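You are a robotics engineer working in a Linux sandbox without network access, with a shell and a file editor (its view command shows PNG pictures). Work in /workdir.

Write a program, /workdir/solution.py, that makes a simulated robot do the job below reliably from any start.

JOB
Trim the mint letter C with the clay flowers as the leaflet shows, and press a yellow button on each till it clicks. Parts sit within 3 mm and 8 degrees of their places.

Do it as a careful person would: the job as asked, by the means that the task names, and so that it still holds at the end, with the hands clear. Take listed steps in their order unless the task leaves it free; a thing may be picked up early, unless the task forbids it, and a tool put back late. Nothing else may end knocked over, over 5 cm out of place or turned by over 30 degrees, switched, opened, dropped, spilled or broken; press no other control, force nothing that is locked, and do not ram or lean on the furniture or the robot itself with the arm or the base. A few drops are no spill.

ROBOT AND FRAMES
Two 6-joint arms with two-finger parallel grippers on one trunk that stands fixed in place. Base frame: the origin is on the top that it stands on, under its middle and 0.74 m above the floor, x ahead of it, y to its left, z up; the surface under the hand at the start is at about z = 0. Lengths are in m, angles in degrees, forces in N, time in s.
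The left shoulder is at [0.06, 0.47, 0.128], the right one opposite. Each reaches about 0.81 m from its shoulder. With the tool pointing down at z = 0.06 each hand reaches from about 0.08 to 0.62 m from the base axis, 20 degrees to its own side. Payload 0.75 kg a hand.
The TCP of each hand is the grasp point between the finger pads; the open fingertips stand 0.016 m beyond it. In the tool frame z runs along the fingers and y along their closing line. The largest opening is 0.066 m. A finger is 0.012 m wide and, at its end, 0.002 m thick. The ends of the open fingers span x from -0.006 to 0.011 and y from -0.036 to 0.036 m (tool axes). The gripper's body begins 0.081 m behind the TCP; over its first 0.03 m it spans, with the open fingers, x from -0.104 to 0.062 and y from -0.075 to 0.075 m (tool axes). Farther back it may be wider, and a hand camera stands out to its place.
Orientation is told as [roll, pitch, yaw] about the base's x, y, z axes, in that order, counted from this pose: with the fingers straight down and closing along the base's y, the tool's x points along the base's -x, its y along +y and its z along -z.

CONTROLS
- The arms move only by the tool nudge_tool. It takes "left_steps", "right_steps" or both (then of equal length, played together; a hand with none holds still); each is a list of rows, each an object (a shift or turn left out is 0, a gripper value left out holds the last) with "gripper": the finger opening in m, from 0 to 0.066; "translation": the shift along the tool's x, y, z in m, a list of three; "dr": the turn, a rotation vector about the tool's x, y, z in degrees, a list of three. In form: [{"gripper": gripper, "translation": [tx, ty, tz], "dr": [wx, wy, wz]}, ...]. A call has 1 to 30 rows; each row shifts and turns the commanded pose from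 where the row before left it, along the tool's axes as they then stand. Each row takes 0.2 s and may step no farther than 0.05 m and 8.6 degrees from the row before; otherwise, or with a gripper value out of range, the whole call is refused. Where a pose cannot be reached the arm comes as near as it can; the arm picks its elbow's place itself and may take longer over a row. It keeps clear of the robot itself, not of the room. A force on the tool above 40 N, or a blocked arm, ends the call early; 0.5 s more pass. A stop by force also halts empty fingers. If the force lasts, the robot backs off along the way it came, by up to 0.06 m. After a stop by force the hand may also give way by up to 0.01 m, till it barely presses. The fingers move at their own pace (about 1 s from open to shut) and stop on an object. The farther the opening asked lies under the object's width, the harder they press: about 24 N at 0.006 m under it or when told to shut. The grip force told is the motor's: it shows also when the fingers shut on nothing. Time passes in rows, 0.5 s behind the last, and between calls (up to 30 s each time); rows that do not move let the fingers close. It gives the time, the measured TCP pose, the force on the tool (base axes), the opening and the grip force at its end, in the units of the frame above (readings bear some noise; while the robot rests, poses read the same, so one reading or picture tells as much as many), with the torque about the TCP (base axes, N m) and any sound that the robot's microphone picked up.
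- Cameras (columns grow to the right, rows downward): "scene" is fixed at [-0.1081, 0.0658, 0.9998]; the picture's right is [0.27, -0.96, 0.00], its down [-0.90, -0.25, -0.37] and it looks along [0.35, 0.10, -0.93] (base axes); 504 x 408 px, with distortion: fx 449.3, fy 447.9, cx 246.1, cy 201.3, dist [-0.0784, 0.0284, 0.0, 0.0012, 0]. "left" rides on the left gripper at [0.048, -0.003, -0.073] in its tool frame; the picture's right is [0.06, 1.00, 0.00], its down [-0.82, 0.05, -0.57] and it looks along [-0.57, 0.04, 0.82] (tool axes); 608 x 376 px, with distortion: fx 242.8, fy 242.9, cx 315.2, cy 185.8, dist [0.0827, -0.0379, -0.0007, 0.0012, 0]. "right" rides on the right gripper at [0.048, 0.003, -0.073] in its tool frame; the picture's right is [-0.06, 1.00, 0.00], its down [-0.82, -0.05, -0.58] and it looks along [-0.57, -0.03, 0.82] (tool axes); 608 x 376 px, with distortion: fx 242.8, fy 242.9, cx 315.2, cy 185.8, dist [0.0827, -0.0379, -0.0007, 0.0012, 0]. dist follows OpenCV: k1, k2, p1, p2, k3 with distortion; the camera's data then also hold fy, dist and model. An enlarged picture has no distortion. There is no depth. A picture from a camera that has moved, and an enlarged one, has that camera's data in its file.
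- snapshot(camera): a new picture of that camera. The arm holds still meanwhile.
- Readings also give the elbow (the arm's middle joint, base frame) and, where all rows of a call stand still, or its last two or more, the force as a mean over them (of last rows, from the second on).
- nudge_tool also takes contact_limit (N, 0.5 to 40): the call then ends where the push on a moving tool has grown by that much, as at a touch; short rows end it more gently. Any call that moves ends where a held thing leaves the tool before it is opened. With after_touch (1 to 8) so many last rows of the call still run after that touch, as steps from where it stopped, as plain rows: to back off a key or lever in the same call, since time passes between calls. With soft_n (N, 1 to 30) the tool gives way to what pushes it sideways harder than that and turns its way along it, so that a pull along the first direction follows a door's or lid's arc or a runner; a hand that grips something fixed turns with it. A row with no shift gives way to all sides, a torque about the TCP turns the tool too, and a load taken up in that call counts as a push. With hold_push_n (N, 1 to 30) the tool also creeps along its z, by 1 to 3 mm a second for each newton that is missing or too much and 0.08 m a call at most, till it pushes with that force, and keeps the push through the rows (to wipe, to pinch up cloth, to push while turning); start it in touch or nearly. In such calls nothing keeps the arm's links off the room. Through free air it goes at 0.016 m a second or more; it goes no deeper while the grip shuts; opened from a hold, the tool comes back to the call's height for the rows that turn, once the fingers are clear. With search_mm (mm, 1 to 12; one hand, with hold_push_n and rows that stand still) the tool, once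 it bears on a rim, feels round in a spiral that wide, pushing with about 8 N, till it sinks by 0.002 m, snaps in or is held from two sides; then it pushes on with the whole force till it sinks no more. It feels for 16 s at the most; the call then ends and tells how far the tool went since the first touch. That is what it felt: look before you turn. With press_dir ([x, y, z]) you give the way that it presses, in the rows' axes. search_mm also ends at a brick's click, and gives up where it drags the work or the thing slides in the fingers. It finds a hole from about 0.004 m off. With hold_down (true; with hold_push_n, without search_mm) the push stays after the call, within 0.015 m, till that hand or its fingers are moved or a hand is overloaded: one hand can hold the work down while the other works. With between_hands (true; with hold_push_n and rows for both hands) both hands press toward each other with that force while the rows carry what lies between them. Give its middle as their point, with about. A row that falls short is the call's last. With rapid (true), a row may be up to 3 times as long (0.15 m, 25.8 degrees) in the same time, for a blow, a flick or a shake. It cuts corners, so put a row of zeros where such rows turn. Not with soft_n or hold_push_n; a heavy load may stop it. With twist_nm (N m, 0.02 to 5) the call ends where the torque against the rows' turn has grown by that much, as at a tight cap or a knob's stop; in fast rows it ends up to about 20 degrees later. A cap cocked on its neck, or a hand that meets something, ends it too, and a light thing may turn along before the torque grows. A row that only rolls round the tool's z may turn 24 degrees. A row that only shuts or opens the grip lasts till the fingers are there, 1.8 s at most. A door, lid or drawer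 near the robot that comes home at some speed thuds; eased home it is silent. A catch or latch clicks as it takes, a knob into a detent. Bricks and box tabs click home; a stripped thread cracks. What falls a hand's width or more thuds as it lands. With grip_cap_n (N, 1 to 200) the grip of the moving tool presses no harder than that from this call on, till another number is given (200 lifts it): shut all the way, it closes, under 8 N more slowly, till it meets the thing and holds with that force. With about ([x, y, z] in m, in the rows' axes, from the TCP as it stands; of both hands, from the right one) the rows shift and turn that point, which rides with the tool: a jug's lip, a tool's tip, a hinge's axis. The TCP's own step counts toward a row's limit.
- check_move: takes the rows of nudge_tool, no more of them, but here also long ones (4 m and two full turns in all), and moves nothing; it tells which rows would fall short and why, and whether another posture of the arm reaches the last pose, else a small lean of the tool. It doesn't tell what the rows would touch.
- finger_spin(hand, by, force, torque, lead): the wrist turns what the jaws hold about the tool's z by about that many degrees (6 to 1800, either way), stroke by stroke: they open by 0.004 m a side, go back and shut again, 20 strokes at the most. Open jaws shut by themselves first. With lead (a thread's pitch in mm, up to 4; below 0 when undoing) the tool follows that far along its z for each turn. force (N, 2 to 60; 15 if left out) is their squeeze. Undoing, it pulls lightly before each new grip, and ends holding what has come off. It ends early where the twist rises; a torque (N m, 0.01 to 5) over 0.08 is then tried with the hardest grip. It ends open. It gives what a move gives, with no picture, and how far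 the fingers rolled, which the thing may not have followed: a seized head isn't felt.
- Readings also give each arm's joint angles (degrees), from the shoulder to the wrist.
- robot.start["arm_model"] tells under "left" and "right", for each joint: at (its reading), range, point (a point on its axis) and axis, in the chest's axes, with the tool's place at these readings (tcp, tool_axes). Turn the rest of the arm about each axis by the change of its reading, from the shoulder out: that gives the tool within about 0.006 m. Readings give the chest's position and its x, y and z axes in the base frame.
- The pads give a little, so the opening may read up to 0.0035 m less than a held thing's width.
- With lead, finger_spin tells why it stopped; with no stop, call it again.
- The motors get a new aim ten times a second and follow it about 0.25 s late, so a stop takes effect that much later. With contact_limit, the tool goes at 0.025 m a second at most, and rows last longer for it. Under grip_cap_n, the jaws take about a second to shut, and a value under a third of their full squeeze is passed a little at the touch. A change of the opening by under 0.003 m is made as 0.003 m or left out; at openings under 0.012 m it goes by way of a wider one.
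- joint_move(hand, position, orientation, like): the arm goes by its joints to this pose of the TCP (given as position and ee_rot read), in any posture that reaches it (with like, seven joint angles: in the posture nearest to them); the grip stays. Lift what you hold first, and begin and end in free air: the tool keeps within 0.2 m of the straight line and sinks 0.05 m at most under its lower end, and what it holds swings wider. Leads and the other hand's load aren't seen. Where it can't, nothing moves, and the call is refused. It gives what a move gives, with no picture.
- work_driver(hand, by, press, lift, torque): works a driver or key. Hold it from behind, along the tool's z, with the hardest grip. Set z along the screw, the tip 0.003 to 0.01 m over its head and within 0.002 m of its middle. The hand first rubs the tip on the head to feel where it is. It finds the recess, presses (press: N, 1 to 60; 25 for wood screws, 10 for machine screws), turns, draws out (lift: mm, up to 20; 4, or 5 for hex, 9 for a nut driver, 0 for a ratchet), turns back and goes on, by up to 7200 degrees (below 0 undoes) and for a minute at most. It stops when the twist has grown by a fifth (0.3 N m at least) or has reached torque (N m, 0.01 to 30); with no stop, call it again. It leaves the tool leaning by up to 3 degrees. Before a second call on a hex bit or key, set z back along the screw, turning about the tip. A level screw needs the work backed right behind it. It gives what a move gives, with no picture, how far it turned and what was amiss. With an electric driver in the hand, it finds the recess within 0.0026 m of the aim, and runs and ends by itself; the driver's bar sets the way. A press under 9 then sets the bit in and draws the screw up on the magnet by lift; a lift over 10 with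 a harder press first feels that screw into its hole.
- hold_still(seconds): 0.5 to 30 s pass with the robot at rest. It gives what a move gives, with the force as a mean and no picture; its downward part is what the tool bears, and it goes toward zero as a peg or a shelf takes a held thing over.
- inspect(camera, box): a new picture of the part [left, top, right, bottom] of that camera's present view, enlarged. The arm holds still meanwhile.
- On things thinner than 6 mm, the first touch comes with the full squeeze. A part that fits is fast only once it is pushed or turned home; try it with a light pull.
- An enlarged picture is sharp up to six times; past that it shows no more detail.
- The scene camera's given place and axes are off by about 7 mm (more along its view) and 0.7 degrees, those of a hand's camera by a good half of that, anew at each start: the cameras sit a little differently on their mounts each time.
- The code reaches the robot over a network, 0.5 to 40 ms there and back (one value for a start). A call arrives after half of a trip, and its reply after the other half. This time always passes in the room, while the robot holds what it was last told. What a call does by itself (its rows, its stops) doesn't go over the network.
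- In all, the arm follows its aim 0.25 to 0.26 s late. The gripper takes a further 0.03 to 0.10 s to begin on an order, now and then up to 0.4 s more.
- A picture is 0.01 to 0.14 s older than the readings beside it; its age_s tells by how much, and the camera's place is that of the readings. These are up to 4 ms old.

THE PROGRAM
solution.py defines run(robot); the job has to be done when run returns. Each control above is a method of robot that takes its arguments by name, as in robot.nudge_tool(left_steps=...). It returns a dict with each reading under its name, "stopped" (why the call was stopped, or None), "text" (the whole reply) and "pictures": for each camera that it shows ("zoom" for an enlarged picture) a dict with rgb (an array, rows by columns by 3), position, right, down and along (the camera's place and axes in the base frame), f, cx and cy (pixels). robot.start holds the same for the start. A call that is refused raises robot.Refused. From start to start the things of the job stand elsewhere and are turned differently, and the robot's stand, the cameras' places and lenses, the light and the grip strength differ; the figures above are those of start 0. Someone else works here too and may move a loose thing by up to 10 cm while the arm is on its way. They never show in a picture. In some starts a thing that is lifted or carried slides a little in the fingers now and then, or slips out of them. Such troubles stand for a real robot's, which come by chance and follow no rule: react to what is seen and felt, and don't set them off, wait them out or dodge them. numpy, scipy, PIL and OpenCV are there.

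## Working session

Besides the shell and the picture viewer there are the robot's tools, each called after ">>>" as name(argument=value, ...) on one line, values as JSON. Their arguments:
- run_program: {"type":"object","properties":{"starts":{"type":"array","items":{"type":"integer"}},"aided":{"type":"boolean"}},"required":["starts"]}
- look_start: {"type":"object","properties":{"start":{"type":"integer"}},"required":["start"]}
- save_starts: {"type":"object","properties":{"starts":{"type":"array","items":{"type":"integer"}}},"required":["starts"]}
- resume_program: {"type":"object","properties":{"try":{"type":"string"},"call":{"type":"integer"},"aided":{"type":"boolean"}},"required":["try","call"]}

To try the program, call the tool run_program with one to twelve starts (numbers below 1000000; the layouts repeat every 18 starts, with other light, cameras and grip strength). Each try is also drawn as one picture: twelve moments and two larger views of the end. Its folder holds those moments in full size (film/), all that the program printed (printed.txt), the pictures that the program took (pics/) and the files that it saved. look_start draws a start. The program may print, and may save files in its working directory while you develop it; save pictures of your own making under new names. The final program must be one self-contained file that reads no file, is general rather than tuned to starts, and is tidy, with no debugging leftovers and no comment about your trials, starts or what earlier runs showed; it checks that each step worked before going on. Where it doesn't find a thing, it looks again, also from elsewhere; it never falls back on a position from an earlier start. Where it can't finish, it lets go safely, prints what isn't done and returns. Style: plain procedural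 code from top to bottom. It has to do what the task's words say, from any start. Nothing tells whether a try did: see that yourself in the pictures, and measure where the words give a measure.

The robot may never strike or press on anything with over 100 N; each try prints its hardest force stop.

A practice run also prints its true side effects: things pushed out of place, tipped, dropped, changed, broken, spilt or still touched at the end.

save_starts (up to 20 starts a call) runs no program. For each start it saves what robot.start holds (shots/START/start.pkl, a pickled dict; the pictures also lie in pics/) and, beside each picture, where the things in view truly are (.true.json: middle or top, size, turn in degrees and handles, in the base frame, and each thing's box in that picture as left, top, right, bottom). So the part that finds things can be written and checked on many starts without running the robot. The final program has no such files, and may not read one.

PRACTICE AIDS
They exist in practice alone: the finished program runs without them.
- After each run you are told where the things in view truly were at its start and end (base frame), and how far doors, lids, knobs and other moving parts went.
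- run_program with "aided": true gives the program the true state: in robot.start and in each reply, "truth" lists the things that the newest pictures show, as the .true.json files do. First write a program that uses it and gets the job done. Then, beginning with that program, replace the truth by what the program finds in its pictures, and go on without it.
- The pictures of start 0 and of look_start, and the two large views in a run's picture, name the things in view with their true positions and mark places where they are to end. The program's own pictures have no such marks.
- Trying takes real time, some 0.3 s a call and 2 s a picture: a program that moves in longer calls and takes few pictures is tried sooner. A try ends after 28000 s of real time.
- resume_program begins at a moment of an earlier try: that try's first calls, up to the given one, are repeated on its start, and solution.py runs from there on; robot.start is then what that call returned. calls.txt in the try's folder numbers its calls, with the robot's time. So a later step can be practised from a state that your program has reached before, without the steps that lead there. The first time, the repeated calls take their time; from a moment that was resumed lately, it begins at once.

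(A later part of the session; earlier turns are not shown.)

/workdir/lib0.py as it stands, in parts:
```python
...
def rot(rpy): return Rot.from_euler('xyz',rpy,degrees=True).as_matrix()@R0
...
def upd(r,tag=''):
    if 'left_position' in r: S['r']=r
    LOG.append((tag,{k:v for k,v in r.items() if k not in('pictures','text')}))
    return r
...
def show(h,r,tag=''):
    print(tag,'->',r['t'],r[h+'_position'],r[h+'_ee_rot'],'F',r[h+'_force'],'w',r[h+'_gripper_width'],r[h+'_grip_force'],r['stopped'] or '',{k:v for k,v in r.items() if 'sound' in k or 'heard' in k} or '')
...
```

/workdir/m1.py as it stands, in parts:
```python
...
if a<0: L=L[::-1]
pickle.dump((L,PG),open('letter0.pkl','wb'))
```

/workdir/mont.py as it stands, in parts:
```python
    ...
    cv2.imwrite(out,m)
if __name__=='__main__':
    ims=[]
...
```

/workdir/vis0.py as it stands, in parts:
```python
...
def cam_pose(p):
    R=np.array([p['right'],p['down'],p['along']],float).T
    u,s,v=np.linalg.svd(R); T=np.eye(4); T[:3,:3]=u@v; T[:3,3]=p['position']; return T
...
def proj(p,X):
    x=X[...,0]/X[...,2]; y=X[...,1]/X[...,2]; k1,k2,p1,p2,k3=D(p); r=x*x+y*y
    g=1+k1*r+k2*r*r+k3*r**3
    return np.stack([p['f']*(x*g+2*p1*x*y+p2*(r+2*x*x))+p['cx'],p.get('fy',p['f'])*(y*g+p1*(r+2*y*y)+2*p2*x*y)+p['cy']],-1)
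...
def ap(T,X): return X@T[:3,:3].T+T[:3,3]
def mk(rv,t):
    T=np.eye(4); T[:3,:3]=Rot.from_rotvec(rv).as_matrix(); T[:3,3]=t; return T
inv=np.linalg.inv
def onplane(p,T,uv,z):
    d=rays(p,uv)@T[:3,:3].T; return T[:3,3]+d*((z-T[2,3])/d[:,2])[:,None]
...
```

```bash
cd /workdir; cat > m2.py <<'E'
from vis0 import *
from scipy.optimize import least_squares
L,PG=pickle.load(open('letter0.pkl','rb'))
def normals(P):
    t=np.roll(P,-1,0)-np.roll(P,1,0); t/=np.linalg.norm(t,axis=1)[:,None]; return np.c_[t[:,1],-t[:,0]]
def edges(p,Tcl,L,rad):
    """Tcl: letter(top face z=0)->camera"""
    im=p['rgb'].astype(np.float32)
    N=normals(L); X=np.c_[L,np.zeros(len(L))]; X2=X.copy(); X2[:,:2]+=1e-4*np.c_[-N[:,1],N[:,0]]
    C=ap(Tcl,X); uv=proj(p,C); t=proj(p,ap(Tcl,X2))-uv; t/=np.linalg.norm(t,axis=1)[:,None]
    n=np.c_[-t[:,1],t[:,0]]
    X3=X.copy(); X3[:,:2]+=1e-4*N; n*=np.sign(((proj(p,ap(Tcl,X3))-uv)*n).sum(1))[:,None]
    s=np.arange(-rad-3,rad+3.01,0.25)
    Q=uv[:,None]+s[None,:,None]*n[:,None]
    H,W=im.shape[:2]
    ok=(Q[...,0].min(1)>0)&(Q[...,0].max(1)<W-1)&(Q[...,1].min(1)>0)&(Q[...,1].max(1)<H-1)&(C[:,2]>0.02)&(np.abs(C[:,0]/C[:,2])<1.3)&(np.abs(C[:,1]/C[:,2])<0.85)
    pr=cv2.remap(im,Q[...,0].astype(np.float32),Q[...,1].astype(np.float32),cv2.INTER_CUBIC)
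    g=-gaussian_filter1d(pr[...,1],3,axis=1,order=1)*4
    ins=np.roll(pr,10,1); out=np.roll(pr,-10,1)
    good=(ins[...,1]>ins[...,0]*1.2)&(ins[...,1]>120)&(out[...,1]>42)
    g=np.where(good,g,0); g[:,:12]=0; g[:,-12:]=0
    i=g.argmax(1); r=np.arange(len(i)); a,b,c=g[r,i-1],g[r,i],g[r,np.minimum(i+1,len(s)-1)]
    off=s[i]+0.25*0.5*(a-c)/np.minimum(a-2*b+c,-1e-6)
    ok&=(b>8)&(a>0)&(c>0)
    return ok,uv+off[:,None]*n,n
def fit(p,Tcl,L,rads=(30,20,12,6,3,2,2)):
    X=np.c_[L,np.zeros(len(L))]
    for rad in rads:
        ok,e,n=edges(p,Tcl,L,rad)
        f=lambda x:((proj(p,ap(Tcl@mk(x[:3],x[3:]),X[ok]))-e[ok])*n[ok]).sum(1)
        r=least_squares(f,np.zeros(6),loss='cauchy',f_scale=max(rad/6,0.3),x_scale=[1,1,1,.1,.1,.1])
        Tcl=Tcl@mk(r.x[:3],r.x[3:])
    return Tcl,ok,e,n,r.fun
if __name__=='__main__':
    LOG,PICS=pickle.load(open('runs/003_start6/log.pkl','rb'))
    Ts=[]
    for k,P in enumerate(PICS):
        p=P['pic']; t=[t for t in P['truth'] if 'letter' in t['name']][0]
        Twl=mk([0,0,np.radians(t['yaw'])],t['centre'][:2]+[0.03]); P['Twl']=Twl
        T0=inv(cam_pose(p))@Twl
        T,ok,e,n,res=fit(p,T0,L,(40,30,20,12,6,3,2,2)); Ts.append(T)
    for it in range(6):
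        acc=[[] for _ in L]; N=normals(L)
        for k in range(13):
            p=PICS[k]['pic']; Ts[k],ok,e,n,res=fit(p,Ts[k],L,(3,2))
            W=onplane(p,inv(Ts[k]),e[ok],0)[:,:2]
            for j,w in zip(np.where(ok)[0],W): acc[j].append((w-L[j])@N[j])
            if it==5: print(k,ok.sum(),np.median(np.abs(res)).round(3),res.std().round(3))
        L=L+N*gaussian_filter1d(np.array([np.median(a) if a else 0 for a in acc]),0.6,mode='wrap')[:,None]
        L-=(L.min(0)+L.max(0))/2
        print(L.max(0)*2)
    for k,P in enumerate(PICS):
        p=P['pic']; Ts[k],ok,e,n,res=fit(p,Ts[k],L,(3,2))
        Tt=P['Twl']@inv(Ts[k]); Tr=cam_pose(p)
        print(k,'read',(Tr[:3,3]*1e3).round(1),'true',(Tt[:3,3]*1e3).round(1),'d',((Tt-Tr)[:3,3]*1e3).round(1),'rot',Rot.from_matrix(Tt[:3,:3]@Tr[:3,:3].T).as_rotvec(degrees=True).round(2),P['read']['right_joint angles'])
    pickle.dump((L,PG,Ts),open('letter1.pkl','wb'))
E
python3 m2.py
```

```text
[0.14068129 0.19520575]
[0.14077294 0.19542121]
[0.14085977 0.1954101 ]
[0.14090497 0.1954108 ]
[0.14095205 0.19540447]
0 242 0.071 0.166
1 192 0.118 0.285
2 225 0.111 0.282
3 209 0.059 0.212
4 216 0.075 0.235
5 207 0.167 0.247
6 197 0.11 0.235
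7 267 0.146 0.311
8 300 0.061 0.126
9 235 0.094 0.268
10 232 0.168 0.334
11 222 0.086 0.174
12 222 0.08 0.178
[0.1409784  0.19538705]
0 read [292.2 -10.4 205.8] true [292.8 -12.3 200.4] d [ 0.6 -1.9 -5.4] rot [ 1.33  0.31 -3.02] [58.5, 39.2, 0.0, 49.0, -0.1, 91.7, 58.6]
1 read [310.7  24.9 153.9] true [311.6  22.1 149.5] d [ 0.9 -2.8 -4.4] rot [ 1.7   0.47 -2.74] [58.7, 54.0, 0.0, 31.5, 0.0, 94.9, 58.7]
2 read [272.4 -14.7 137. ] true [275.3 -16.7 131.7] d [ 2.9 -2.  -5.3] rot [ 1.35  0.81 -3.44] [60.0, 38.3, 0.0, 64.1, 0.3, 79.2, 59.9]
3 read [302.  -62.6 180.8] true [302.1 -61.6 174.2] d [ 0.1  1.  -6.6] rot [ 1.39  0.39 -3.55] [57.7, 35.4, 0.0, 60.6, -0.2, 84.4, 12.6]
4 read [354.4 -79.4 204. ] true [352.7 -76.9 197.5] d [-1.7  2.5 -6.5] rot [ 1.48  0.54 -3.73] [55.8, 36.2, 0.0, 54.4, 0.1, 87.1, -33.9]
5 read [402.3 -65.1 182.9] true [399.5 -64.5 176.4] d [-2.8  0.6 -6.5] rot [ 1.74  0.66 -3.67] [54.8, 40.2, 0.0, 51.7, 0.1, 87.9, -80.6]
6 read [426.2 -23.8 183.2] true [423.4 -24.2 177.3] d [-2.8 -0.4 -5.9] rot [ 1.55  0.83 -3.18] [55.0, 46.7, 0.0, 39.8, -0.1, 93.5, -114.6]
7 read [ 359.9 -102.5  219.3] true [358.6 -99.9 212.7] d [-1.3  2.6 -6.6] rot [ 1.43  0.3  -3.35] [54.0, 34.4, 0.0, 55.3, -0.1, 92.3, -37.1]
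8 read [261.4 -12.5 243.5] true [261.5 -14.9 236.5] d [ 0.1 -2.4 -7. ] rot [ 1.48  0.31 -2.75] [61.2, 34.2, 0.0, 50.7, 0.0, 94.3, 61.7]
9 read [306.2  46.4 191.4] true [305.8  41.4 187.5] d [-0.4 -5.  -3.9] rot [ 1.77  0.56 -2.63] [59.9, 45.6, 0.0, 40.2, 0.1, 93.8, 104.4]
10 read [362.   59.4 183.5] true [359.7  54.5 180.3] d [-2.3 -4.9 -3.2] rot [ 1.93  0.57 -2.47] [58.2, 50.4, 0.0, 32.6, -0.2, 96.6, 148.1]
11 read [285.6  -6.3 147.2] true [287.4  -8.6 142. ] d [ 1.8 -2.3 -5.2] rot [ 1.53  0.54 -3.24] [59.3, 41.2, 0.0, 56.9, 0.0, 83.7, 60.4]
12 read [285.3  -6.7 147.4] true [287.1  -9.  142.2] d [ 1.8 -2.3 -5.2] rot [ 1.53  0.57 -3.24] [59.3, 41.1, 0.0, 57.0, 0.0, 83.7, 60.3]
13 read [285.2  -6.7 147.5] true [287.1  -9.  142.4] d [ 1.9 -2.3 -5.1] rot [ 1.54  0.57 -3.24] [59.3, 41.1, 0.0, 57.0, 0.0, 83.7, 60.3]
14 read [285.   -6.7 147.7] true [287.   -9.1 142.6] d [ 2.  -2.4 -5.1] rot [ 1.51  0.56 -3.2 ] [59.3, 41.0, 0.0, 57.0, 0.0, 83.7, 60.2]
15 read [285.   -6.8 148.2] true [287.   -9.1 142.9] d [ 2.  -2.3 -5.3] rot [ 1.5   0.55 -3.2 ] [59.3, 41.0, 0.0, 57.0, 0.0, 83.8, 60.1]
16 read [285.5  -6.4 149.6] true [287.3  -8.8 144.3] d [ 1.8 -2.4 -5.3] rot [ 1.53  0.57 -3.22] [59.3, 41.0, 0.0, 56.7, 0.0, 83.8, 60.0]
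17 read [286.   -6.6 150. ] true [287.7  -8.9 144.7] d [ 1.7 -2.3 -5.3] rot [ 1.55  0.57 -3.23] [59.2, 41.0, 0.0, 56.7, 0.0, 83.9, 60.0]
18 read [287.5  -6.7 151.1] true [289.1  -9.2 145.9] d [ 1.6 -2.5 -5.2] rot [ 1.56  0.56 -3.19] [59.1, 41.0, 0.0, 56.4, 0.0, 83.9, 59.8]
19 read [287.5  -6.7 151.3] true [289.1  -9.2 146.1] d [ 1.6 -2.5 -5.2] rot [ 1.55  0.55 -3.19] [59.1, 41.0, 0.0, 56.4, 0.0, 83.9, 59.8]
20 read [287.5  -6.8 151.4] true [289.1  -9.2 146.2] d [ 1.6 -2.4 -5.2] rot [ 1.54  0.55 -3.18] [59.1, 40.9, 0.0, 56.4, 0.0, 83.9, 59.8]
21 read [287.5  -6.8 151.5] true [289.1  -9.2 146.3] d [ 1.6 -2.4 -5.2] rot [ 1.54  0.55 -3.18] [59.1, 40.9, 0.0, 56.5, 0.0, 83.9, 59.8]
22 read [287.5  -6.8 151.6] true [289.   -9.2 146.3] d [ 1.5 -2.4 -5.3] rot [ 1.53  0.55 -3.19] [59.1, 40.9, 0.0, 56.5, 0.0, 83.9, 59.8]
23 read [286.2  -6.7 150. ] true [288.2  -9.3 144.9] d [ 2.  -2.6 -5.1] rot [ 1.56  0.59 -3.23] [59.2, 40.9, 0.0, 56.8, 0.0, 83.7, 59.9]
24 read [285.3  -7.  148.9] true [287.1  -9.4 143.6] d [ 1.8 -2.4 -5.3] rot [ 1.51  0.56 -3.22] [59.3, 40.9, 0.0, 57.1, 0.0, 83.6, 60.0]
25 read [284.3  -6.5 148.9] true [286.4  -9.  143.8] d [ 2.1 -2.5 -5.1] rot [ 1.53  0.59 -3.22] [59.4, 40.8, 0.0, 57.1, 0.0, 83.6, 60.1]
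26 read [283.8  -6.  149.2] true [285.6  -8.5 144.1] d [ 1.8 -2.5 -5.1] rot [ 1.55  0.6  -3.22] [59.5, 40.8, 0.0, 57.1, 0.0, 83.6, 60.2]
27 read [283.7  -6.  149.6] true [285.5  -8.6 144.4] d [ 1.8 -2.6 -5.2] rot [ 1.57  0.59 -3.22] [59.5, 40.8, 0.0, 57.0, 0.0, 83.7, 60.2]
28 read [283.5  -4.9 152.2] true [285.4  -7.4 147. ] d [ 1.9 -2.5 -5.2] rot [ 1.59  0.63 -3.25] [59.6, 40.8, 0.0, 56.5, 0.0, 83.9, 60.3]
29 read [283.4  -3.7 154.9] true [285.1  -6.2 149.8] d [ 1.7 -2.5 -5.1] rot [ 1.57  0.59 -3.17] [59.6, 40.8, 0.0, 56.0, -0.1, 84.2, 60.3]
30 read [282.6  -3.1 155.4] true [284.5  -5.7 150.1] d [ 1.9 -2.6 -5.3] rot [ 1.58  0.62 -3.17] [59.7, 40.8, 0.0, 55.9, -0.1, 84.2, 60.4]
31 read [282.5  -3.  155.6] true [284.3  -5.5 150.4] d [ 1.8 -2.5 -5.2] rot [ 1.58  0.62 -3.17] [59.7, 40.8, 0.0, 55.9, -0.1, 84.2, 60.4]
32 read [282.5  -2.9 155.8] true [284.4  -5.5 150.5] d [ 1.9 -2.6 -5.3] rot [ 1.61  0.63 -3.16] [59.7, 40.8, 0.0, 55.9, -0.1, 84.2, 60.4]
33 read [282.3  -3.4 154.2] true [284.1  -5.8 149.2] d [ 1.8 -2.4 -5. ] rot [ 1.6   0.58 -3.14] [59.7, 40.8, 0.0, 56.2, -0.1, 84.0, 60.4]
34 read [282.3  -3.5 154.1] true [284.1  -5.8 149. ] d [ 1.8 -2.3 -5.1] rot [ 1.56  0.58 -3.14] [59.7, 40.8, 0.0, 56.2, -0.1, 84.0, 60.4]
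35 read [281.9  -4.3 151.5] true [283.9  -6.8 146.5] d [ 2.  -2.5 -5. ] rot [ 1.54  0.62 -3.21] [59.7, 40.7, 0.0, 56.8, -0.1, 83.8, 60.4]
36 read [281.6  -5.7 148.5] true [283.6  -8.1 143.3] d [ 2.  -2.4 -5.2] rot [ 1.53  0.63 -3.25] [59.7, 40.7, 0.0, 57.4, -0.1, 83.4, 60.4]
37 read [281.6  -5.8 148.6] true [283.6  -8.2 143.4] d [ 2.  -2.4 -5.2] rot [ 1.54  0.62 -3.27] [59.7, 40.7, 0.0, 57.5, -0.1, 83.4, 60.4]
38 read [281.7  -5.8 148.9] true [283.8  -8.3 143.7] d [ 2.1 -2.5 -5.2] rot [ 1.54  0.65 -3.28] [59.7, 40.7, 0.0, 57.5, -0.1, 83.5, 60.4]
39 read [281.5  -6.1 149.1] true [283.4  -8.6 143.9] d [ 1.9 -2.5 -5.2] rot [ 1.51  0.59 -3.22] [59.7, 40.7, 0.0, 57.4, -0.1, 83.7, 60.4]
40 read [281.4  -6.6 149.4] true [283.3  -9.1 144.4] d [ 1.9 -2.5 -5. ] rot [ 1.54  0.61 -3.22] [59.7, 40.6, 0.0, 57.4, -0.1, 83.9, 60.4]
41 read [281.6  -6.2 151.8] true [283.5  -8.9 146.6] d [ 1.9 -2.7 -5.2] rot [ 1.55  0.6  -3.2 ] [59.7, 40.6, 0.0, 57.0, -0.1, 84.3, 60.4]
42 read [281.6  -6.3 152.3] true [283.5  -9.  147.1] d [ 1.9 -2.7 -5.2] rot [ 1.57  0.61 -3.22] [59.6, 40.6, 0.0, 57.0, -0.1, 84.4, 60.4]
43 read [281.6  -6.5 152.6] true [283.5  -9.  147.3] d [ 1.9 -2.5 -5.3] rot [ 1.54  0.57 -3.18] [59.6, 40.6, 0.0, 56.9, -0.1, 84.4, 60.4]
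44 read [281.7  -6.4 152.8] true [283.5  -8.9 147.4] d [ 1.8 -2.5 -5.4] rot [ 1.55  0.57 -3.18] [59.6, 40.6, 0.0, 57.0, -0.1, 84.3, 60.4]
45 read [281.7  -6.  152.8] true [283.8  -8.7 147.6] d [ 2.1 -2.7 -5.2] rot [ 1.52  0.6  -3.19] [59.6, 40.5, 0.0, 57.0, -0.1, 84.2, 60.4]
46 read [281.8  -6.  152.9] true [283.8  -8.6 147.7] d [ 2.  -2.6 -5.2] rot [ 1.55  0.6  -3.21] [59.6, 40.5, 0.0, 57.0, -0.1, 84.1, 60.4]
47 read [282.2  -5.7 152.7] true [284.1  -8.3 147.7] d [ 1.9 -2.6 -5. ] rot [ 1.54  0.64 -3.21] [59.6, 40.5, 0.0, 57.0, -0.1, 83.9, 60.4]
48 read [281.9  -6.2 150.4] true [284.   -8.6 145.5] d [ 2.1 -2.4 -4.9] rot [ 1.55  0.6  -3.23] [59.6, 40.5, 0.0, 57.5, -0.1, 83.5, 60.4]
```

```bash
cd /workdir; cat > kin0.py <<'E'
import numpy as np
from scipy.spatial.transform import Rotation as Rot
J6=[0,1,3,4,5,6]
def rv2R(v):
    a=np.linalg.norm(v)
    if a<1e-12: return np.eye(3)
    k=v/a; Kx=np.array([[0,-k[2],k[1]],[k[2],0,-k[0]],[-k[1],k[0],0]])
    return np.eye(3)+np.sin(a)*Kx+(1-np.cos(a))*Kx@Kx
def model(start,h):
    m=start['arm_model'][h]
    ax=np.array(m['axis'])[J6]; ax/=np.linalg.norm(ax,axis=1)[:,None]
    ch=np.array([0,0,0.128])
    T=np.eye(4); u,s,v=np.linalg.svd(np.array(m['tool_axes']).T); T[:3,:3]=u@v; T[:3,3]=m['tcp']+ch
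    return dict(at=np.radians(m['at'])[J6],axis=ax,point=np.array(m['point'])[J6]+ch,tool=T)
def fk(m,q,jac=False):
    T=np.eye(4); A=[];P=[]
    for a,p,d in zip(m['axis'],m['point'],q-m['at']):
        A.append(T[:3,:3]@a); P.append(T[:3,:3]@p+T[:3,3])
        E=np.eye(4); E[:3,:3]=rv2R(a*d); E[:3,3]=p-E[:3,:3]@p; T=T@E
    T=T@m['tool']
    if not jac: return T
    A=np.array(A);P=np.array(P)
    return T,np.vstack([np.cross(A,T[:3,3]-P).T,A.T])
def ik(m,T,q):
    q=q.copy()
    for i in range(30):
        C,J=fk(m,q,True); e=np.r_[T[:3,3]-C[:3,3],Rot.from_matrix(T[:3,:3]@C[:3,:3].T).as_rotvec()]
        if np.abs(e).max()<1e-7: break
        dq=np.linalg.solve(J.T@J+1e-7*np.eye(6),J.T@e); q+=dq*min(1,0.4/np.abs(dq).max())
    return q
E
cat > k1.py <<'E'
from kin0 import *; from lib0 import rot; import pickle
np.set_printoptions(suppress=True,linewidth=200)
LOG,PICS=pickle.load(open('runs/003_start6/log.pkl','rb'))
st=LOG[0][1]; m=model(st,'right'); h='right'
def P(r):
    T=np.eye(4); T[:3,:3]=rot(r[h+'_ee_rot']); T[:3,3]=r[h+'_position']; return T
tg=[(0,[0.34,-0.01,0.13]),(0,[0.36,0.02,0.08]),(0,[0.32,-0.02,0.08]),(45,[0.34,-0.03,0.11]),(90,[0.36,-0.03,0.11]),(135,[0.37,-0.03,0.11]),(170,[0.38,-0.01,0.11]),(90,[0.36,-0.06,0.16]),(0,[0.31,-0.01,0.16]),(-45,[0.34,0.01,0.11]),(-90,[0.36,0.01,0.11]),(0,[0.33,-0.01,0.09])]
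rl=[[0,0,0]]*2
for ax in range(3):
    for s in [1]*6+[-1]*6:
        d=[0,0,0]; d[ax]=0.001*s; rl.append(d)
C=P(st); prev=LOG[1][1]
for k,(tag,r) in enumerate(LOG[2:]):
    A=P(prev); B=A.copy()
    if k<12: B[:3,:3]=rot([0,0,tg[k][0]]); B[:3,3]=tg[k][1]
    else: B[:3,3]+=rl[k-12]
    C=C@np.linalg.inv(A)@B
    q=np.radians(r[h+'_joint angles'])[J6]; T,J=fk(m,q,True)
    qm=ik(m,P(r),q); qc=ik(m,C,q)
    tau=J.T@np.r_[r[h+'_force'],r[h+'_wrist_torque']]
    if k<30: print(k,'fkerr',((T-P(r))[:3,3]*1e3).round(1),'q',np.degrees(qm).round(2),'cmd-q',np.degrees(qc-qm).round(2),'tau',tau.round(2))
    prev=r
for h in ['left','right']:
    m=model(st,h); q=np.zeros(6); T,J=fk(m,q,True); print(T.round(4),J.round(4))
E
python3 k1.py
```

```text
0 fkerr [-0.3  0.5  0.1] q [58.46 39.13 49.14 -0.14 91.64 58.51] cmd-q [ 0.21  0.86 -1.1   0.26  0.4   0.12] tau [-0.75  2.77  6.   -0.29  4.46 -0.02]
1 fkerr [0.3 0.  0.2] q [58.73 54.   31.55 -0.   94.92 58.68] cmd-q [ 0.02  0.17  0.09  0.29 -0.55 -0.05] tau [-0.41  3.71  6.22 -0.22  5.56  0.04]
2 fkerr [-0.3  0.2  0.2] q [59.95 38.27 64.19  0.31 79.1  59.83] cmd-q [ 0.04 -1.94  0.47  0.02 -0.36 -0.05] tau [-0.52 -1.02 -6.09 -0.25 -4.67 -0.03]
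3 fkerr [ 0.4 -0.1  0.3] q [57.71 35.35 60.75 -0.12 84.28 12.57] cmd-q [-0.17 -1.8  -0.42  0.23  0.05 -0.18] tau [-0.06  4.21  2.56 -0.05 -0.05  0.02]
4 fkerr [-0.2  0.2  0.4] q [ 55.79  36.27  54.34   0.04  87.18 -33.93] cmd-q [-0.27  0.35 -0.05  0.25 -0.21 -0.58] tau [ 0.57  2.71  6.23  0.19  4.45 -0.01]
5 fkerr [-0.1  0.2 -0.1] q [ 54.77  40.16  51.75   0.12  87.87 -80.68] cmd-q [-0.18  0.19  0.07  0.06  0.06 -0.09] tau [ 0.62 -0.59 -0.4   0.31 -0.    0.02]
6 fkerr [ 0.2 -0.2 -0.5] q [  55.04   46.64   39.83   -0.13   93.47 -114.62] cmd-q [-0.04  0.91 -1.35  0.15  0.8  -0.34] tau [-0.56  3.84  6.79 -0.32  5.4   0.02]
7 fkerr [-0.1  0.2 -0.5] q [ 54.01  34.29  55.38  -0.19  92.23 -37.02] cmd-q [-0.28 -1.93  0.6   0.31 -0.18  0.4 ] tau [-0.1  -1.68 -6.08  0.03 -4.77 -0.03]
8 fkerr [ 0.4 -0.4 -0.3] q [61.27 34.13 50.75 -0.03 94.19 61.81] cmd-q [ 0.02  0.07 -1.    0.15  0.33  0.12] tau [-0.48  2.26  3.23 -0.11  2.05 -0.01]
9 fkerr [-0.1 -0.  -0.1] q [ 59.88  45.58  40.21   0.13  93.76 104.34] cmd-q [-0.11  0.28  0.01  0.08 -0.46  0.47] tau [ 0.49  3.75  6.73  0.05  5.59 -0.03]
10 fkerr [-0.4  0.4  0.6] q [ 58.14  50.53  32.48  -0.18  96.71 148.07] cmd-q [-0.27 -0.35  1.13  0.29 -0.69  0.34] tau [ 0.22  0.05  1.48  0.01  1.91 -0.02]
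11 fkerr [-0.4  0.3 -0.3] q [59.27 41.18 56.89 -0.06 83.74 60.42] cmd-q [ 0.08 -2.14  0.98  0.39 -0.55 -0.58] tau [-0.07 -1.41 -6.16  0.03 -4.9   0.03]
12 fkerr [-0.4  0.3  0.2] q [59.27 41.08 57.06 -0.06 83.66 60.32] cmd-q [ 0.08 -2.04  0.81  0.39 -0.47 -0.48] tau [-0.47 -1.63 -6.29 -0.16 -4.92  0.04]
13 fkerr [-0.3  0.3  0.1] q [59.28 41.07 57.07 -0.06 83.67 60.33] cmd-q [ 0.07 -2.03  0.8   0.39 -0.48 -0.49] tau [-0.24 -1.35 -6.01 -0.02 -4.82  0.05]
14 fkerr [-0.2  0.3 -0.1] q [59.29 41.05 57.07 -0.06 83.69 60.34] cmd-q [-0.03 -1.87  0.56  0.39 -0.39 -0.59] tau [ 0.16  0.7  -2.1   0.08 -2.31  0.01]
15 fkerr [-0.1  0.3  0.6] q [59.29 41.06 57.   -0.06 83.74 60.24] cmd-q [-0.13 -1.76  0.39  0.39 -0.34 -0.59] tau [ 0.27  2.5   0.91  0.08 -0.56 -0.01]
16 fkerr [-0.3  0.   0. ] q [59.28 40.96 57.07 -0.02 83.69 60.12] cmd-q [-0.21 -1.52  0.08  0.35 -0.18 -0.56] tau [-0.18  4.06  3.68 -0.02  1.13  0.05]
17 fkerr [-0.1  0.5  0. ] q [59.29 40.97 56.76 -0.06 83.85 60.04] cmd-q [-0.31 -1.4   0.14  0.38 -0.23 -0.56] tau [0.64 3.42 3.6  0.28 1.43 0.05]
18 fkerr [ 0.1 -0.2 -0.5] q [59.22 40.92 56.76 -0.01 83.82 59.96] cmd-q [-0.33 -1.21 -0.1   0.34 -0.09 -0.58] tau [0.07 2.66 2.39 0.05 0.81 0.01]
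19 fkerr [-0.1  0.2 -0. ] q [59.1  41.01 56.37 -0.05 83.98 59.85] cmd-q [-0.3  -1.17  0.05  0.38 -0.14 -0.56] tau [0.62 3.85 4.22 0.25 1.81 0.03]
20 fkerr [-0.2  0.2 -0.2] q [59.09 41.02 56.32 -0.05 84.02 59.84] cmd-q [-0.2  -1.31  0.34  0.38 -0.29 -0.46] tau [ 0.03 -0.31 -3.09  0.04 -2.69  0.02]
21 fkerr [-0.1  0.4  0.6] q [59.08 40.99 56.35 -0.05 84.02 59.84] cmd-q [-0.1  -1.42  0.56  0.38 -0.4  -0.36] tau [ 0.17 -0.49 -3.32  0.06 -2.82  0.02]
22 fkerr [-0.4  0.  -0. ] q [59.08 40.99 56.33 -0.05 84.03 59.84] cmd-q [-0.01 -1.55  0.81  0.38 -0.52 -0.27] tau [-0.36  0.18 -1.92 -0.15 -1.9   0.01]
23 fkerr [-0.3  0.  -0.1] q [59.09 40.97 56.34 -0.05 84.04 59.84] cmd-q [ 0.07 -1.67  1.04  0.38 -0.63 -0.19] tau [ 0.37 -0.71 -3.92  0.15 -3.26 -0.01]
24 fkerr [-0.2  0.3 -0.2] q [59.19 40.89 56.79 -0.1  83.77 59.95] cmd-q [ 0.06 -1.72  0.84  0.42 -0.47 -0.2 ] tau [-0.13 -1.99 -6.02 -0.05 -4.49 -0.02]
25 fkerr [-0.5  0.2 -0.2] q [59.26 40.89 57.08 -0.06 83.61 60.01] cmd-q [ 0.09 -1.85  0.78  0.39 -0.42 -0.17] tau [-0.3  -1.95 -6.04 -0.12 -4.5  -0.01]
26 fkerr [-0.4  0.4  0.4] q [59.37 40.85 57.09 -0.05 83.64 60.12] cmd-q [ 0.04 -1.59  0.37  0.38 -0.27 -0.22] tau [-0.13  1.24  0.12 -0.05 -0.58 -0.02]
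27 fkerr [-0.4  0.3  0.4] q [59.47 40.88 57.04 -0.05 83.66 60.22] cmd-q [-0.01 -1.39  0.02  0.38 -0.11 -0.27] tau [-0.3   3.    2.38 -0.14  0.52 -0.04]
28 fkerr [-0.2  0.3  0.7] q [59.48 40.85 57.03 -0.05 83.7  60.23] cmd-q [ 0.03 -1.15 -0.37  0.38  0.03 -0.22] tau [-0.52  3.67  3.6  -0.2   1.31 -0.04]
29 fkerr [-0.3  0.6  0.3] q [59.57 40.74 56.67 -0.07 83.81 60.32] cmd-q [ 0.   -0.81 -0.42  0.4   0.11 -0.26] tau [-0.91  3.78  4.58 -0.37  2.2  -0.02]
[[ 1.      0.0007 -0.0007  0.1195]
 [-0.0007  1.      0.0001  0.47  ]
 [ 0.0007 -0.0001  1.      0.9278]
 [ 0.      0.      0.      1.    ]] [[ 0.      0.7998  0.4998  0.      0.1998 -0.    ]
 [-0.0595  0.0001  0.      0.0001  0.      0.0001]
 [ 0.     -0.0595  0.0001 -0.      0.     -0.    ]
 [ 0.     -0.0001 -0.0001 -0.0001 -0.     -0.0001]
 [ 0.      1.      1.     -0.      1.     -0.    ]
 [-1.      0.      0.     -1.     -0.     -1.    ]]
[[ 1.     -0.0009 -0.0007  0.1194]
 [ 0.0009  1.     -0.     -0.47  ]
 [ 0.0007  0.      1.      0.9278]
 [ 0.      0.      0.      1.    ]] [[ 0.      0.7998  0.4998  0.0001  0.1997  0.0001]
 [ 0.0594 -0.     -0.     -0.0002  0.     -0.0001]
 [-0.     -0.0594  0.0001  0.      0.0001 -0.    ]
 [ 0.      0.      0.      0.     -0.0001  0.    ]
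 [ 0.      1.      1.      0.      1.     -0.    ]
 [ 1.      0.      0.      1.     -0.      1.    ]]
```

```bash
cd /workdir; cat lib0.py kin0.py > solution.py; cat >> solution.py <<'E'
def P(r,h):
    T=np.eye(4); T[:3,:3]=rot(r[h+'_ee_rot']); T[:3,3]=r[h+'_position']; return T
def row(A,B):
    D=np.linalg.inv(A)@B
    return {'translation':D[:3,3].tolist(),'dr':Rot.from_matrix(D[:3,:3]).as_rotvec(degrees=True).tolist()}
def run(robot):
    upd(robot.start); H=['left','right']
    M={h:model(robot.start,h) for h in H}
    data=[]
    for pl,pr,st in [([0.2,0.25,0.1],[0.33,-0.01,0.12],0.15),([0.3,0.05,0.12],[0.3,-0.3,0.1],0.15)]:
        C={};Q={}
        for h,p in (('right',pr),('left',pl)) if pr[1]<-0.2 else (('left',pl),('right',pr)):
            r=upd(robot.joint_move(hand=h,position=p,orientation=[0,0,0])); show(h,r,'jm'); print(r['text'][:300])
            C[h]=np.eye(4); C[h][:3,:3]=rot([0,0,0]); C[h][:3,3]=p
            Q[h]=ik(M[h],C[h],np.radians(r[h+'_joint angles'])[J6])
        for k,s in enumerate([0]*2+[-1]*20+[0]*3+[1]*35+[0]*3+[-1]*15+[4,-4,8,-8,-8,8]):
            kw={}
            for h in H:
                Q[h]=Q[h]+np.radians(st*s)*np.array([0.4,1,1,0.6,0.6,0.6]); B=fk(M[h],Q[h]); kw[h+'_steps']=[row(C[h],B)]; C[h]=B
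            r=upd(robot.nudge_tool(**kw))
            data.append((s,{h:Q[h].copy() for h in H},LOG[-1][1]))
    pickle.dump((LOG[0][1],data),open('j.pkl','wb'))
E
```

```text
(no output)
```

>>> run_program(starts=[6])

```text
start 6: the program ran to its end; ended at 129 s after 172 calls; force stops 0; side effects: none; picture: runs/004_start6/film.png
truly, at the start (base frame, m): pegged cee letter middle [0.364, -0.01, 0.024], turned -90.0 degrees; large clay flower middle [0.47, -0.359, 0.005], turned 106.0 degrees; small clay flower middle [0.216, -0.066, 0.005], turned -173.0 degrees; large clay flower middle [0.351, 0.129, 0.005], turned 170.0 degrees; small clay flower middle [0.284, -0.223, 0.005], turned 21.0 degrees; large clay flower middle [0.172, -0.305, 0.005], turned 1.0 degrees; small clay flower middle [0.456, 0.137, 0.005], turned -172.0 degrees; flower button middle [0.394, 0.238, 0.007], turned 177.0 degrees; flower button middle [0.163, 0.164, 0.007], turned 62.0 degrees; flower button middle [0.507, 0.027, 0.007], turned 149.0 degrees; flower button middle [0.197, 0.064, 0.007], turned 85.0 degrees; flower button middle [0.415, -0.205, 0.007], turned 125.0 degrees; flower button middle [0.345, -0.176, 0.007], turned 11.0 degrees; leaflet middle [0.641, -0.066, 0.133], turned -88.0 degrees
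truly, at the end (base frame, m): pegged cee letter middle [0.364, -0.01, 0.024], turned -90.0 degrees; large clay flower middle [0.47, -0.359, 0.005], turned 106.0 degrees; small clay flower middle [0.216, -0.066, 0.005], turned -173.0 degrees; large clay flower middle [0.351, 0.129, 0.005], turned 170.0 degrees; small clay flower middle [0.284, -0.223, 0.005], turned 21.0 degrees; large clay flower middle [0.172, -0.305, 0.005], turned 1.0 degrees; small clay flower middle [0.456, 0.137, 0.005], turned -172.0 degrees; flower button middle [0.394, 0.238, 0.007], turned 177.0 degrees; flower button middle [0.163, 0.164, 0.007], turned 62.0 degrees; flower button middle [0.507, 0.027, 0.007], turned 149.0 degrees; flower button middle [0.197, 0.064, 0.007], turned 85.0 degrees; flower button middle [0.415, -0.205, 0.007], turned 125.0 degrees; flower button middle [0.345, -0.176, 0.007], turned 11.0 degrees; leaflet middle [0.641, -0.066, 0.133], turned -88.0 degrees
jm -> 1.8 [0.201, 0.2506, 0.0947] [1.1, 0.6, -0.2] F [7.7, -9.0, 0.5] w 0.0659 0.1  
t: 1.8
left_position: [0.201, 0.2506, 0.0947]
left_ee_rot: [1.1, 0.6, -0.2]
left_force: [7.7, -9.0, 0.5]
left_wrist_torque: [0.22, 0.15, -0.06]
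left_gripper_width: 0.0659
left_grip_force: 0.1
left_joint angles: [57.3, -11.3, 0.0, 129.0, 0.0, 63.6, 57.1]
left_elbow: [0.0601, 0.4702, 0.434]
right_posi
jm -> 3.0 [0.3294, -0.0143, 0.1127] [-1.1, 0.6, 0.0] F [-10.0, -19.9, -3.6] w 0.0659 0.1  
t: 3.0
left_position: [0.1998, 0.251, 0.0943]
left_ee_rot: [1.1, 0.6, -0.2]
left_force: [6.7, -8.3, 1.4]
left_wrist_torque: [0.31, 0.12, -0.04]
left_gripper_width: 0.0659
left_grip_force: 0.0
left_joint angles: [57.5, -11.4, 0.0, 129.2, 0.0, 63.5, 57.2]
left_elbow: [0.0599, 0.471, 0.4341]
right_posi
jm -> 66.9 [0.2997, -0.2997, 0.0928] [-0.9, 1.3, -0.1] F [9.6, 7.8, 0.3] w 0.0659 0.0  
t: 66.9
left_position: [0.2006, 0.2491, 0.0995]
left_ee_rot: [0.0, 0.1, 0.0]
left_force: [1.7, -1.2, 2.3]
left_wrist_torque: [-0.22, -0.2, -0.06]
left_gripper_width: 0.0659
left_grip_force: 0.0
left_joint angles: [57.4, -12.4, 0.0, 129.1, 0.2, 63.3, 57.3]
left_elbow: [0.057, 0.475, 0.4339]
right_pos
jm -> 68.7 [0.2993, 0.0538, 0.1128] [0.8, 0.6, -0.2] F [-7.4, 15.0, -3.7] w 0.0659 0.1  
t: 68.7
left_position: [0.2993, 0.0538, 0.1128]
left_ee_rot: [0.8, 0.6, -0.2]
left_force: [-7.4, 15.0, -3.7]
left_wrist_torque: [-0.21, -0.2, -0.03]
left_gripper_width: 0.0659
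left_grip_force: 0.1
left_joint angles: [60.0, 26.9, 0.0, 73.8, 0.2, 80.3, 59.8]
left_elbow: [0.1539, 0.3061, 0.3689]
right_
```

```bash
cd /workdir; cat > k2.py <<'E'
from kin0 import *; from lib0 import rot; import pickle,glob,cv2
np.set_printoptions(suppress=True,linewidth=200)
st,data=pickle.load(open(sorted(glob.glob('runs/*/j.pkl'))[-1],'rb'))
def P(r,h):
    T=np.eye(4); T[:3,:3]=rot(r[h+'_ee_rot']); T[:3,3]=r[h+'_position']; return T
n=len(data)//2
img=np.full((4*260,6*260,3),255,np.uint8)
for a,(h,part) in enumerate([(h,p) for h in ['left','right'] for p in (0,1)]):
    m=model(st,h); d=data[part*n:part*n+n]
    qc=np.degrees([x[1][h] for x in d]); qm=np.array([np.array(x[2][h+'_joint angles'])[J6] for x in d])
    qi=np.degrees([ik(m,P(x[2],h),np.radians(q)) for x,q in zip(d,qm)])
    print(h,qc[0].round(1),(qi-qm).std(0).round(3))
    for j in range(6):
        sc=[100,40,40,65,65,65][j]
        o=np.array([j*260+140,a*260+130]); cv2.line(img,tuple(o+[-125,125]),tuple(o+[115,-115]),(200,200,200))
        cv2.line(img,tuple(o+[-sc//2,110]),tuple(o+[sc//2,110]),(0,0,0))
        pts=(np.c_[qc[:,j]-qc[0,j],-(qi[:,j]+qm[:,j])/2+qc[0,j]]*sc+o).astype(np.int32)
        cv2.polylines(img,[pts[:-6]],False,(255,0,0)); cv2.polylines(img,[pts[-7:]],False,(0,160,0))
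        for p in pts: cv2.circle(img,tuple(p),1,(0,0,255),-1)
    e=qc-(qi+qm)/2
    print(' down',e[16:22].mean(0).round(2),e[16:22].std(0).round(2),'up',e[50:60].mean(0).round(2),e[50:60].std(0).round(2), 'first',e[0].round(2))
cv2.imwrite('v/a.png',img)
E
python3 k2.py
```

```text
left [ 57.5 -12.7 129.2   0.   63.5  57.5] [0.044 0.045 0.041 0.045 0.043 0.067]
 down [-0.08 -1.44 -0.64 -0.17 -0.18 -0.1 ] [0.05 0.13 0.07 0.11 0.26 0.07] up [ 0.15 -0.07 -0.01  0.06  0.22  0.23] [0.03 0.08 0.04 0.08 0.11 0.13] first [ 0.05 -1.23 -0.03  0.03 -0.03  0.26]
left [60.3 26.7 72.8  0.  80.5 60.2] [0.031 0.042 0.056 0.041 0.048 0.047]
 down [-0.04 -2.39 -0.5  -0.16 -0.2  -0.16] [0.05 0.09 0.17 0.08 0.1  0.16] up [ 0.19 -0.01 -0.41  0.06  0.22  0.23] [0.05 0.11 0.11 0.1  0.11 0.13] first [ 0.23 -0.33 -0.86 -0.14  0.2   0.41]
right [59.6 38.5 52.6  0.  88.9 59.5] [0.035 0.053 0.084 0.037 0.062 0.041]
 down [-0.13 -2.68 -0.45 -0.02 -0.15 -0.26] [0.05 0.08 0.21 0.09 0.2  0.06] up [ 0.14 -0.6  -0.12  0.1   0.13  0.1 ] [0.03 0.15 0.2  0.05 0.27 0.1 ] first [ 0.17 -0.34 -0.97  0.04  0.04  0.14]
right [ 35.3  -6.5 122.8   0.   63.7  35.3] [0.039 0.041 0.034 0.042 0.044 0.06 ]
 down [-0.04 -1.58 -0.73 -0.1  -0.18 -0.07] [0.06 0.06 0.12 0.14 0.04 0.19] up [ 0.07 -0.1  -0.04 -0.01  0.25  0.2 ] [0.06 0.07 0.11 0.09 0.09 0.08] first [-0.   -1.52  0.03 -0.05 -0.09 -0.12]
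```

View /workdir/v/a.png

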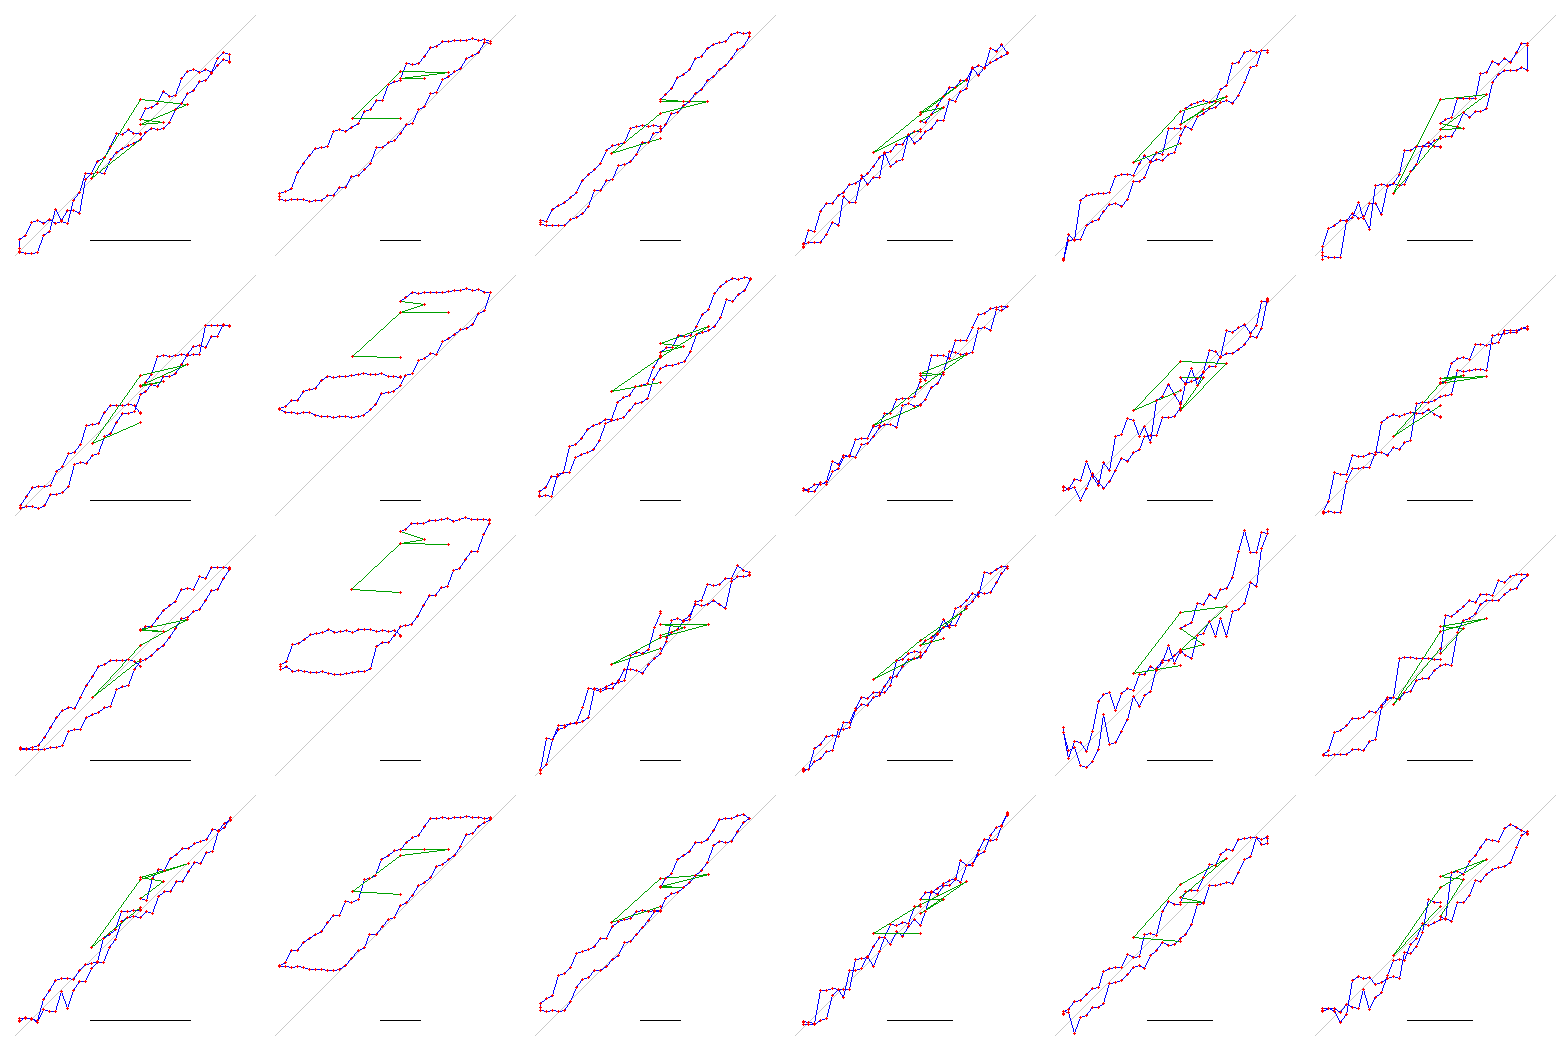

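```bash
cd /workdir; cat lib0.py kin0.py > solution.py; cat >> solution.py <<'E'
def P(r,h):
    T=np.eye(4); T[:3,:3]=rot(r[h+'_ee_rot']); T[:3,3]=r[h+'_position']; return T
def row(A,B):
    D=np.linalg.inv(A)@B
    return {'translation':D[:3,3].tolist(),'dr':Rot.from_matrix(D[:3,:3]).as_rotvec(degrees=True).tolist()}
def run(robot):
    upd(robot.start); H=['left','right']
    M={h:model(robot.start,h) for h in H}
    data=[]
    C={};Q={}
    for h,p in (('left',[0.25,0.25,0.12]),('right',[0.33,-0.04,0.12])):
        r=upd(robot.joint_move(hand=h,position=p,orientation=[0,0,0]))
        C[h]=np.eye(4); C[h][:3,:3]=rot([0,0,0]); C[h][:3,3]=p
        Q[h]=ik(M[h],C[h],np.radians(r[h+'_joint angles'])[J6])
    seq=[np.zeros(6)]*8
    for j,st in ((1,0.25),(2,0.2),(4,0.2),(0,0.1)):
        e=np.zeros(6); e[j]=st
        seq+=[-e]*14+[0*e]*4+[e]*14+[0*e]*4
    for s in seq:
        kw={}
        for h in H:
            Q[h]=Q[h]+np.radians(s); B=fk(M[h],Q[h]); kw[h+'_steps']=[row(C[h],B)]; C[h]=B
        r=upd(robot.nudge_tool(**kw))
        data.append((s,{h:Q[h].copy() for h in H},LOG[-1][1]))
    pickle.dump((LOG[0][1],data),open('j.pkl','wb'))
E
cat > k3.py <<'E'
from kin0 import *; from lib0 import rot; import pickle,glob,cv2
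np.set_printoptions(suppress=True,linewidth=200)
st,data=pickle.load(open(sorted(glob.glob('runs/*/j.pkl'))[-1],'rb'))
def P(r,h):
    T=np.eye(4); T[:3,:3]=rot(r[h+'_ee_rot']); T[:3,3]=r[h+'_position']; return T
img=np.full((6*190,1560,3),255,np.uint8)
for a,h in enumerate(['left','right']):
    m=model(st,h); d=data
    qc=np.degrees([x[1][h] for x in d]); qm=np.array([np.array(x[2][h+'_joint angles'])[J6] for x in d])
    qi=np.degrees([ik(m,P(x[2],h),np.radians(q)) for x,q in zip(d,qm)])
    for j in range(6):
        sc=[80,30,40,100,45,100][j]; o=np.array([a*780+5,j*190+[50,70,50,95,50,95][j]])
        t=np.arange(len(d))*5
        for y,c in ((qc[:,j],(160,160,160)),(qi[:,j],(255,0,0)),(qm[:,j],(0,0,255))):
            cv2.polylines(img,[(np.c_[t,-(y-qc[0,j])*sc]+o).astype(np.int32)],False,c)
cv2.imwrite('v/a.png',img)
E
```

```text
(no output)
```

>>> run_program(starts=[6], aided=true)

```text
start 6: the program ran to its end; ended at 112 s after 154 calls; force stops 0; side effects: none; picture: runs/005_start6/film.png
truly, at the start (base frame, m): pegged cee letter middle [0.364, -0.01, 0.024], turned -90.0 degrees; large clay flower middle [0.47, -0.359, 0.005], turned 106.0 degrees; small clay flower middle [0.216, -0.066, 0.005], turned -173.0 degrees; large clay flower middle [0.351, 0.129, 0.005], turned 170.0 degrees; small clay flower middle [0.284, -0.223, 0.005], turned 21.0 degrees; large clay flower middle [0.172, -0.305, 0.005], turned 1.0 degrees; small clay flower middle [0.456, 0.137, 0.005], turned -172.0 degrees; flower button middle [0.394, 0.238, 0.007], turned 177.0 degrees; flower button middle [0.163, 0.164, 0.007], turned 62.0 degrees; flower button middle [0.507, 0.027, 0.007], turned 149.0 degrees; flower button middle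 [0.197, 0.064, 0.007], turned 85.0 degrees; flower button middle [0.415, -0.205, 0.007], turned 125.0 degrees; flower button middle [0.345, -0.176, 0.007], turned 11.0 degrees; leaflet middle [0.641, -0.066, 0.133], turned -88.0 degrees
truly, at the end (base frame, m): pegged cee letter middle [0.364, -0.01, 0.024], turned -90.0 degrees; large clay flower middle [0.47, -0.359, 0.005], turned 106.0 degrees; small clay flower middle [0.216, -0.066, 0.005], turned -173.0 degrees; large clay flower middle [0.351, 0.129, 0.005], turned 170.0 degrees; small clay flower middle [0.284, -0.223, 0.005], turned 21.0 degrees; large clay flower middle [0.172, -0.305, 0.005], turned 1.0 degrees; small clay flower middle [0.456, 0.137, 0.005], turned -172.0 degrees; flower button middle [0.394, 0.238, 0.007], turned 177.0 degrees; flower button middle [0.163, 0.164, 0.007], turned 62.0 degrees; flower button middle [0.507, 0.027, 0.007], turned 149.0 degrees; flower button middle [0.197, 0.064, 0.007], turned 85.0 degrees; flower button middle [0.415, -0.205, 0.007], turned 125.0 degrees; flower button middle [0.345, -0.176, 0.007], turned 11.0 degrees; leaflet middle [0.641, -0.066, 0.133], turned -88.0 degrees
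```

```bash
cd /workdir; python3 k3.py
```

```text
(no output)
```

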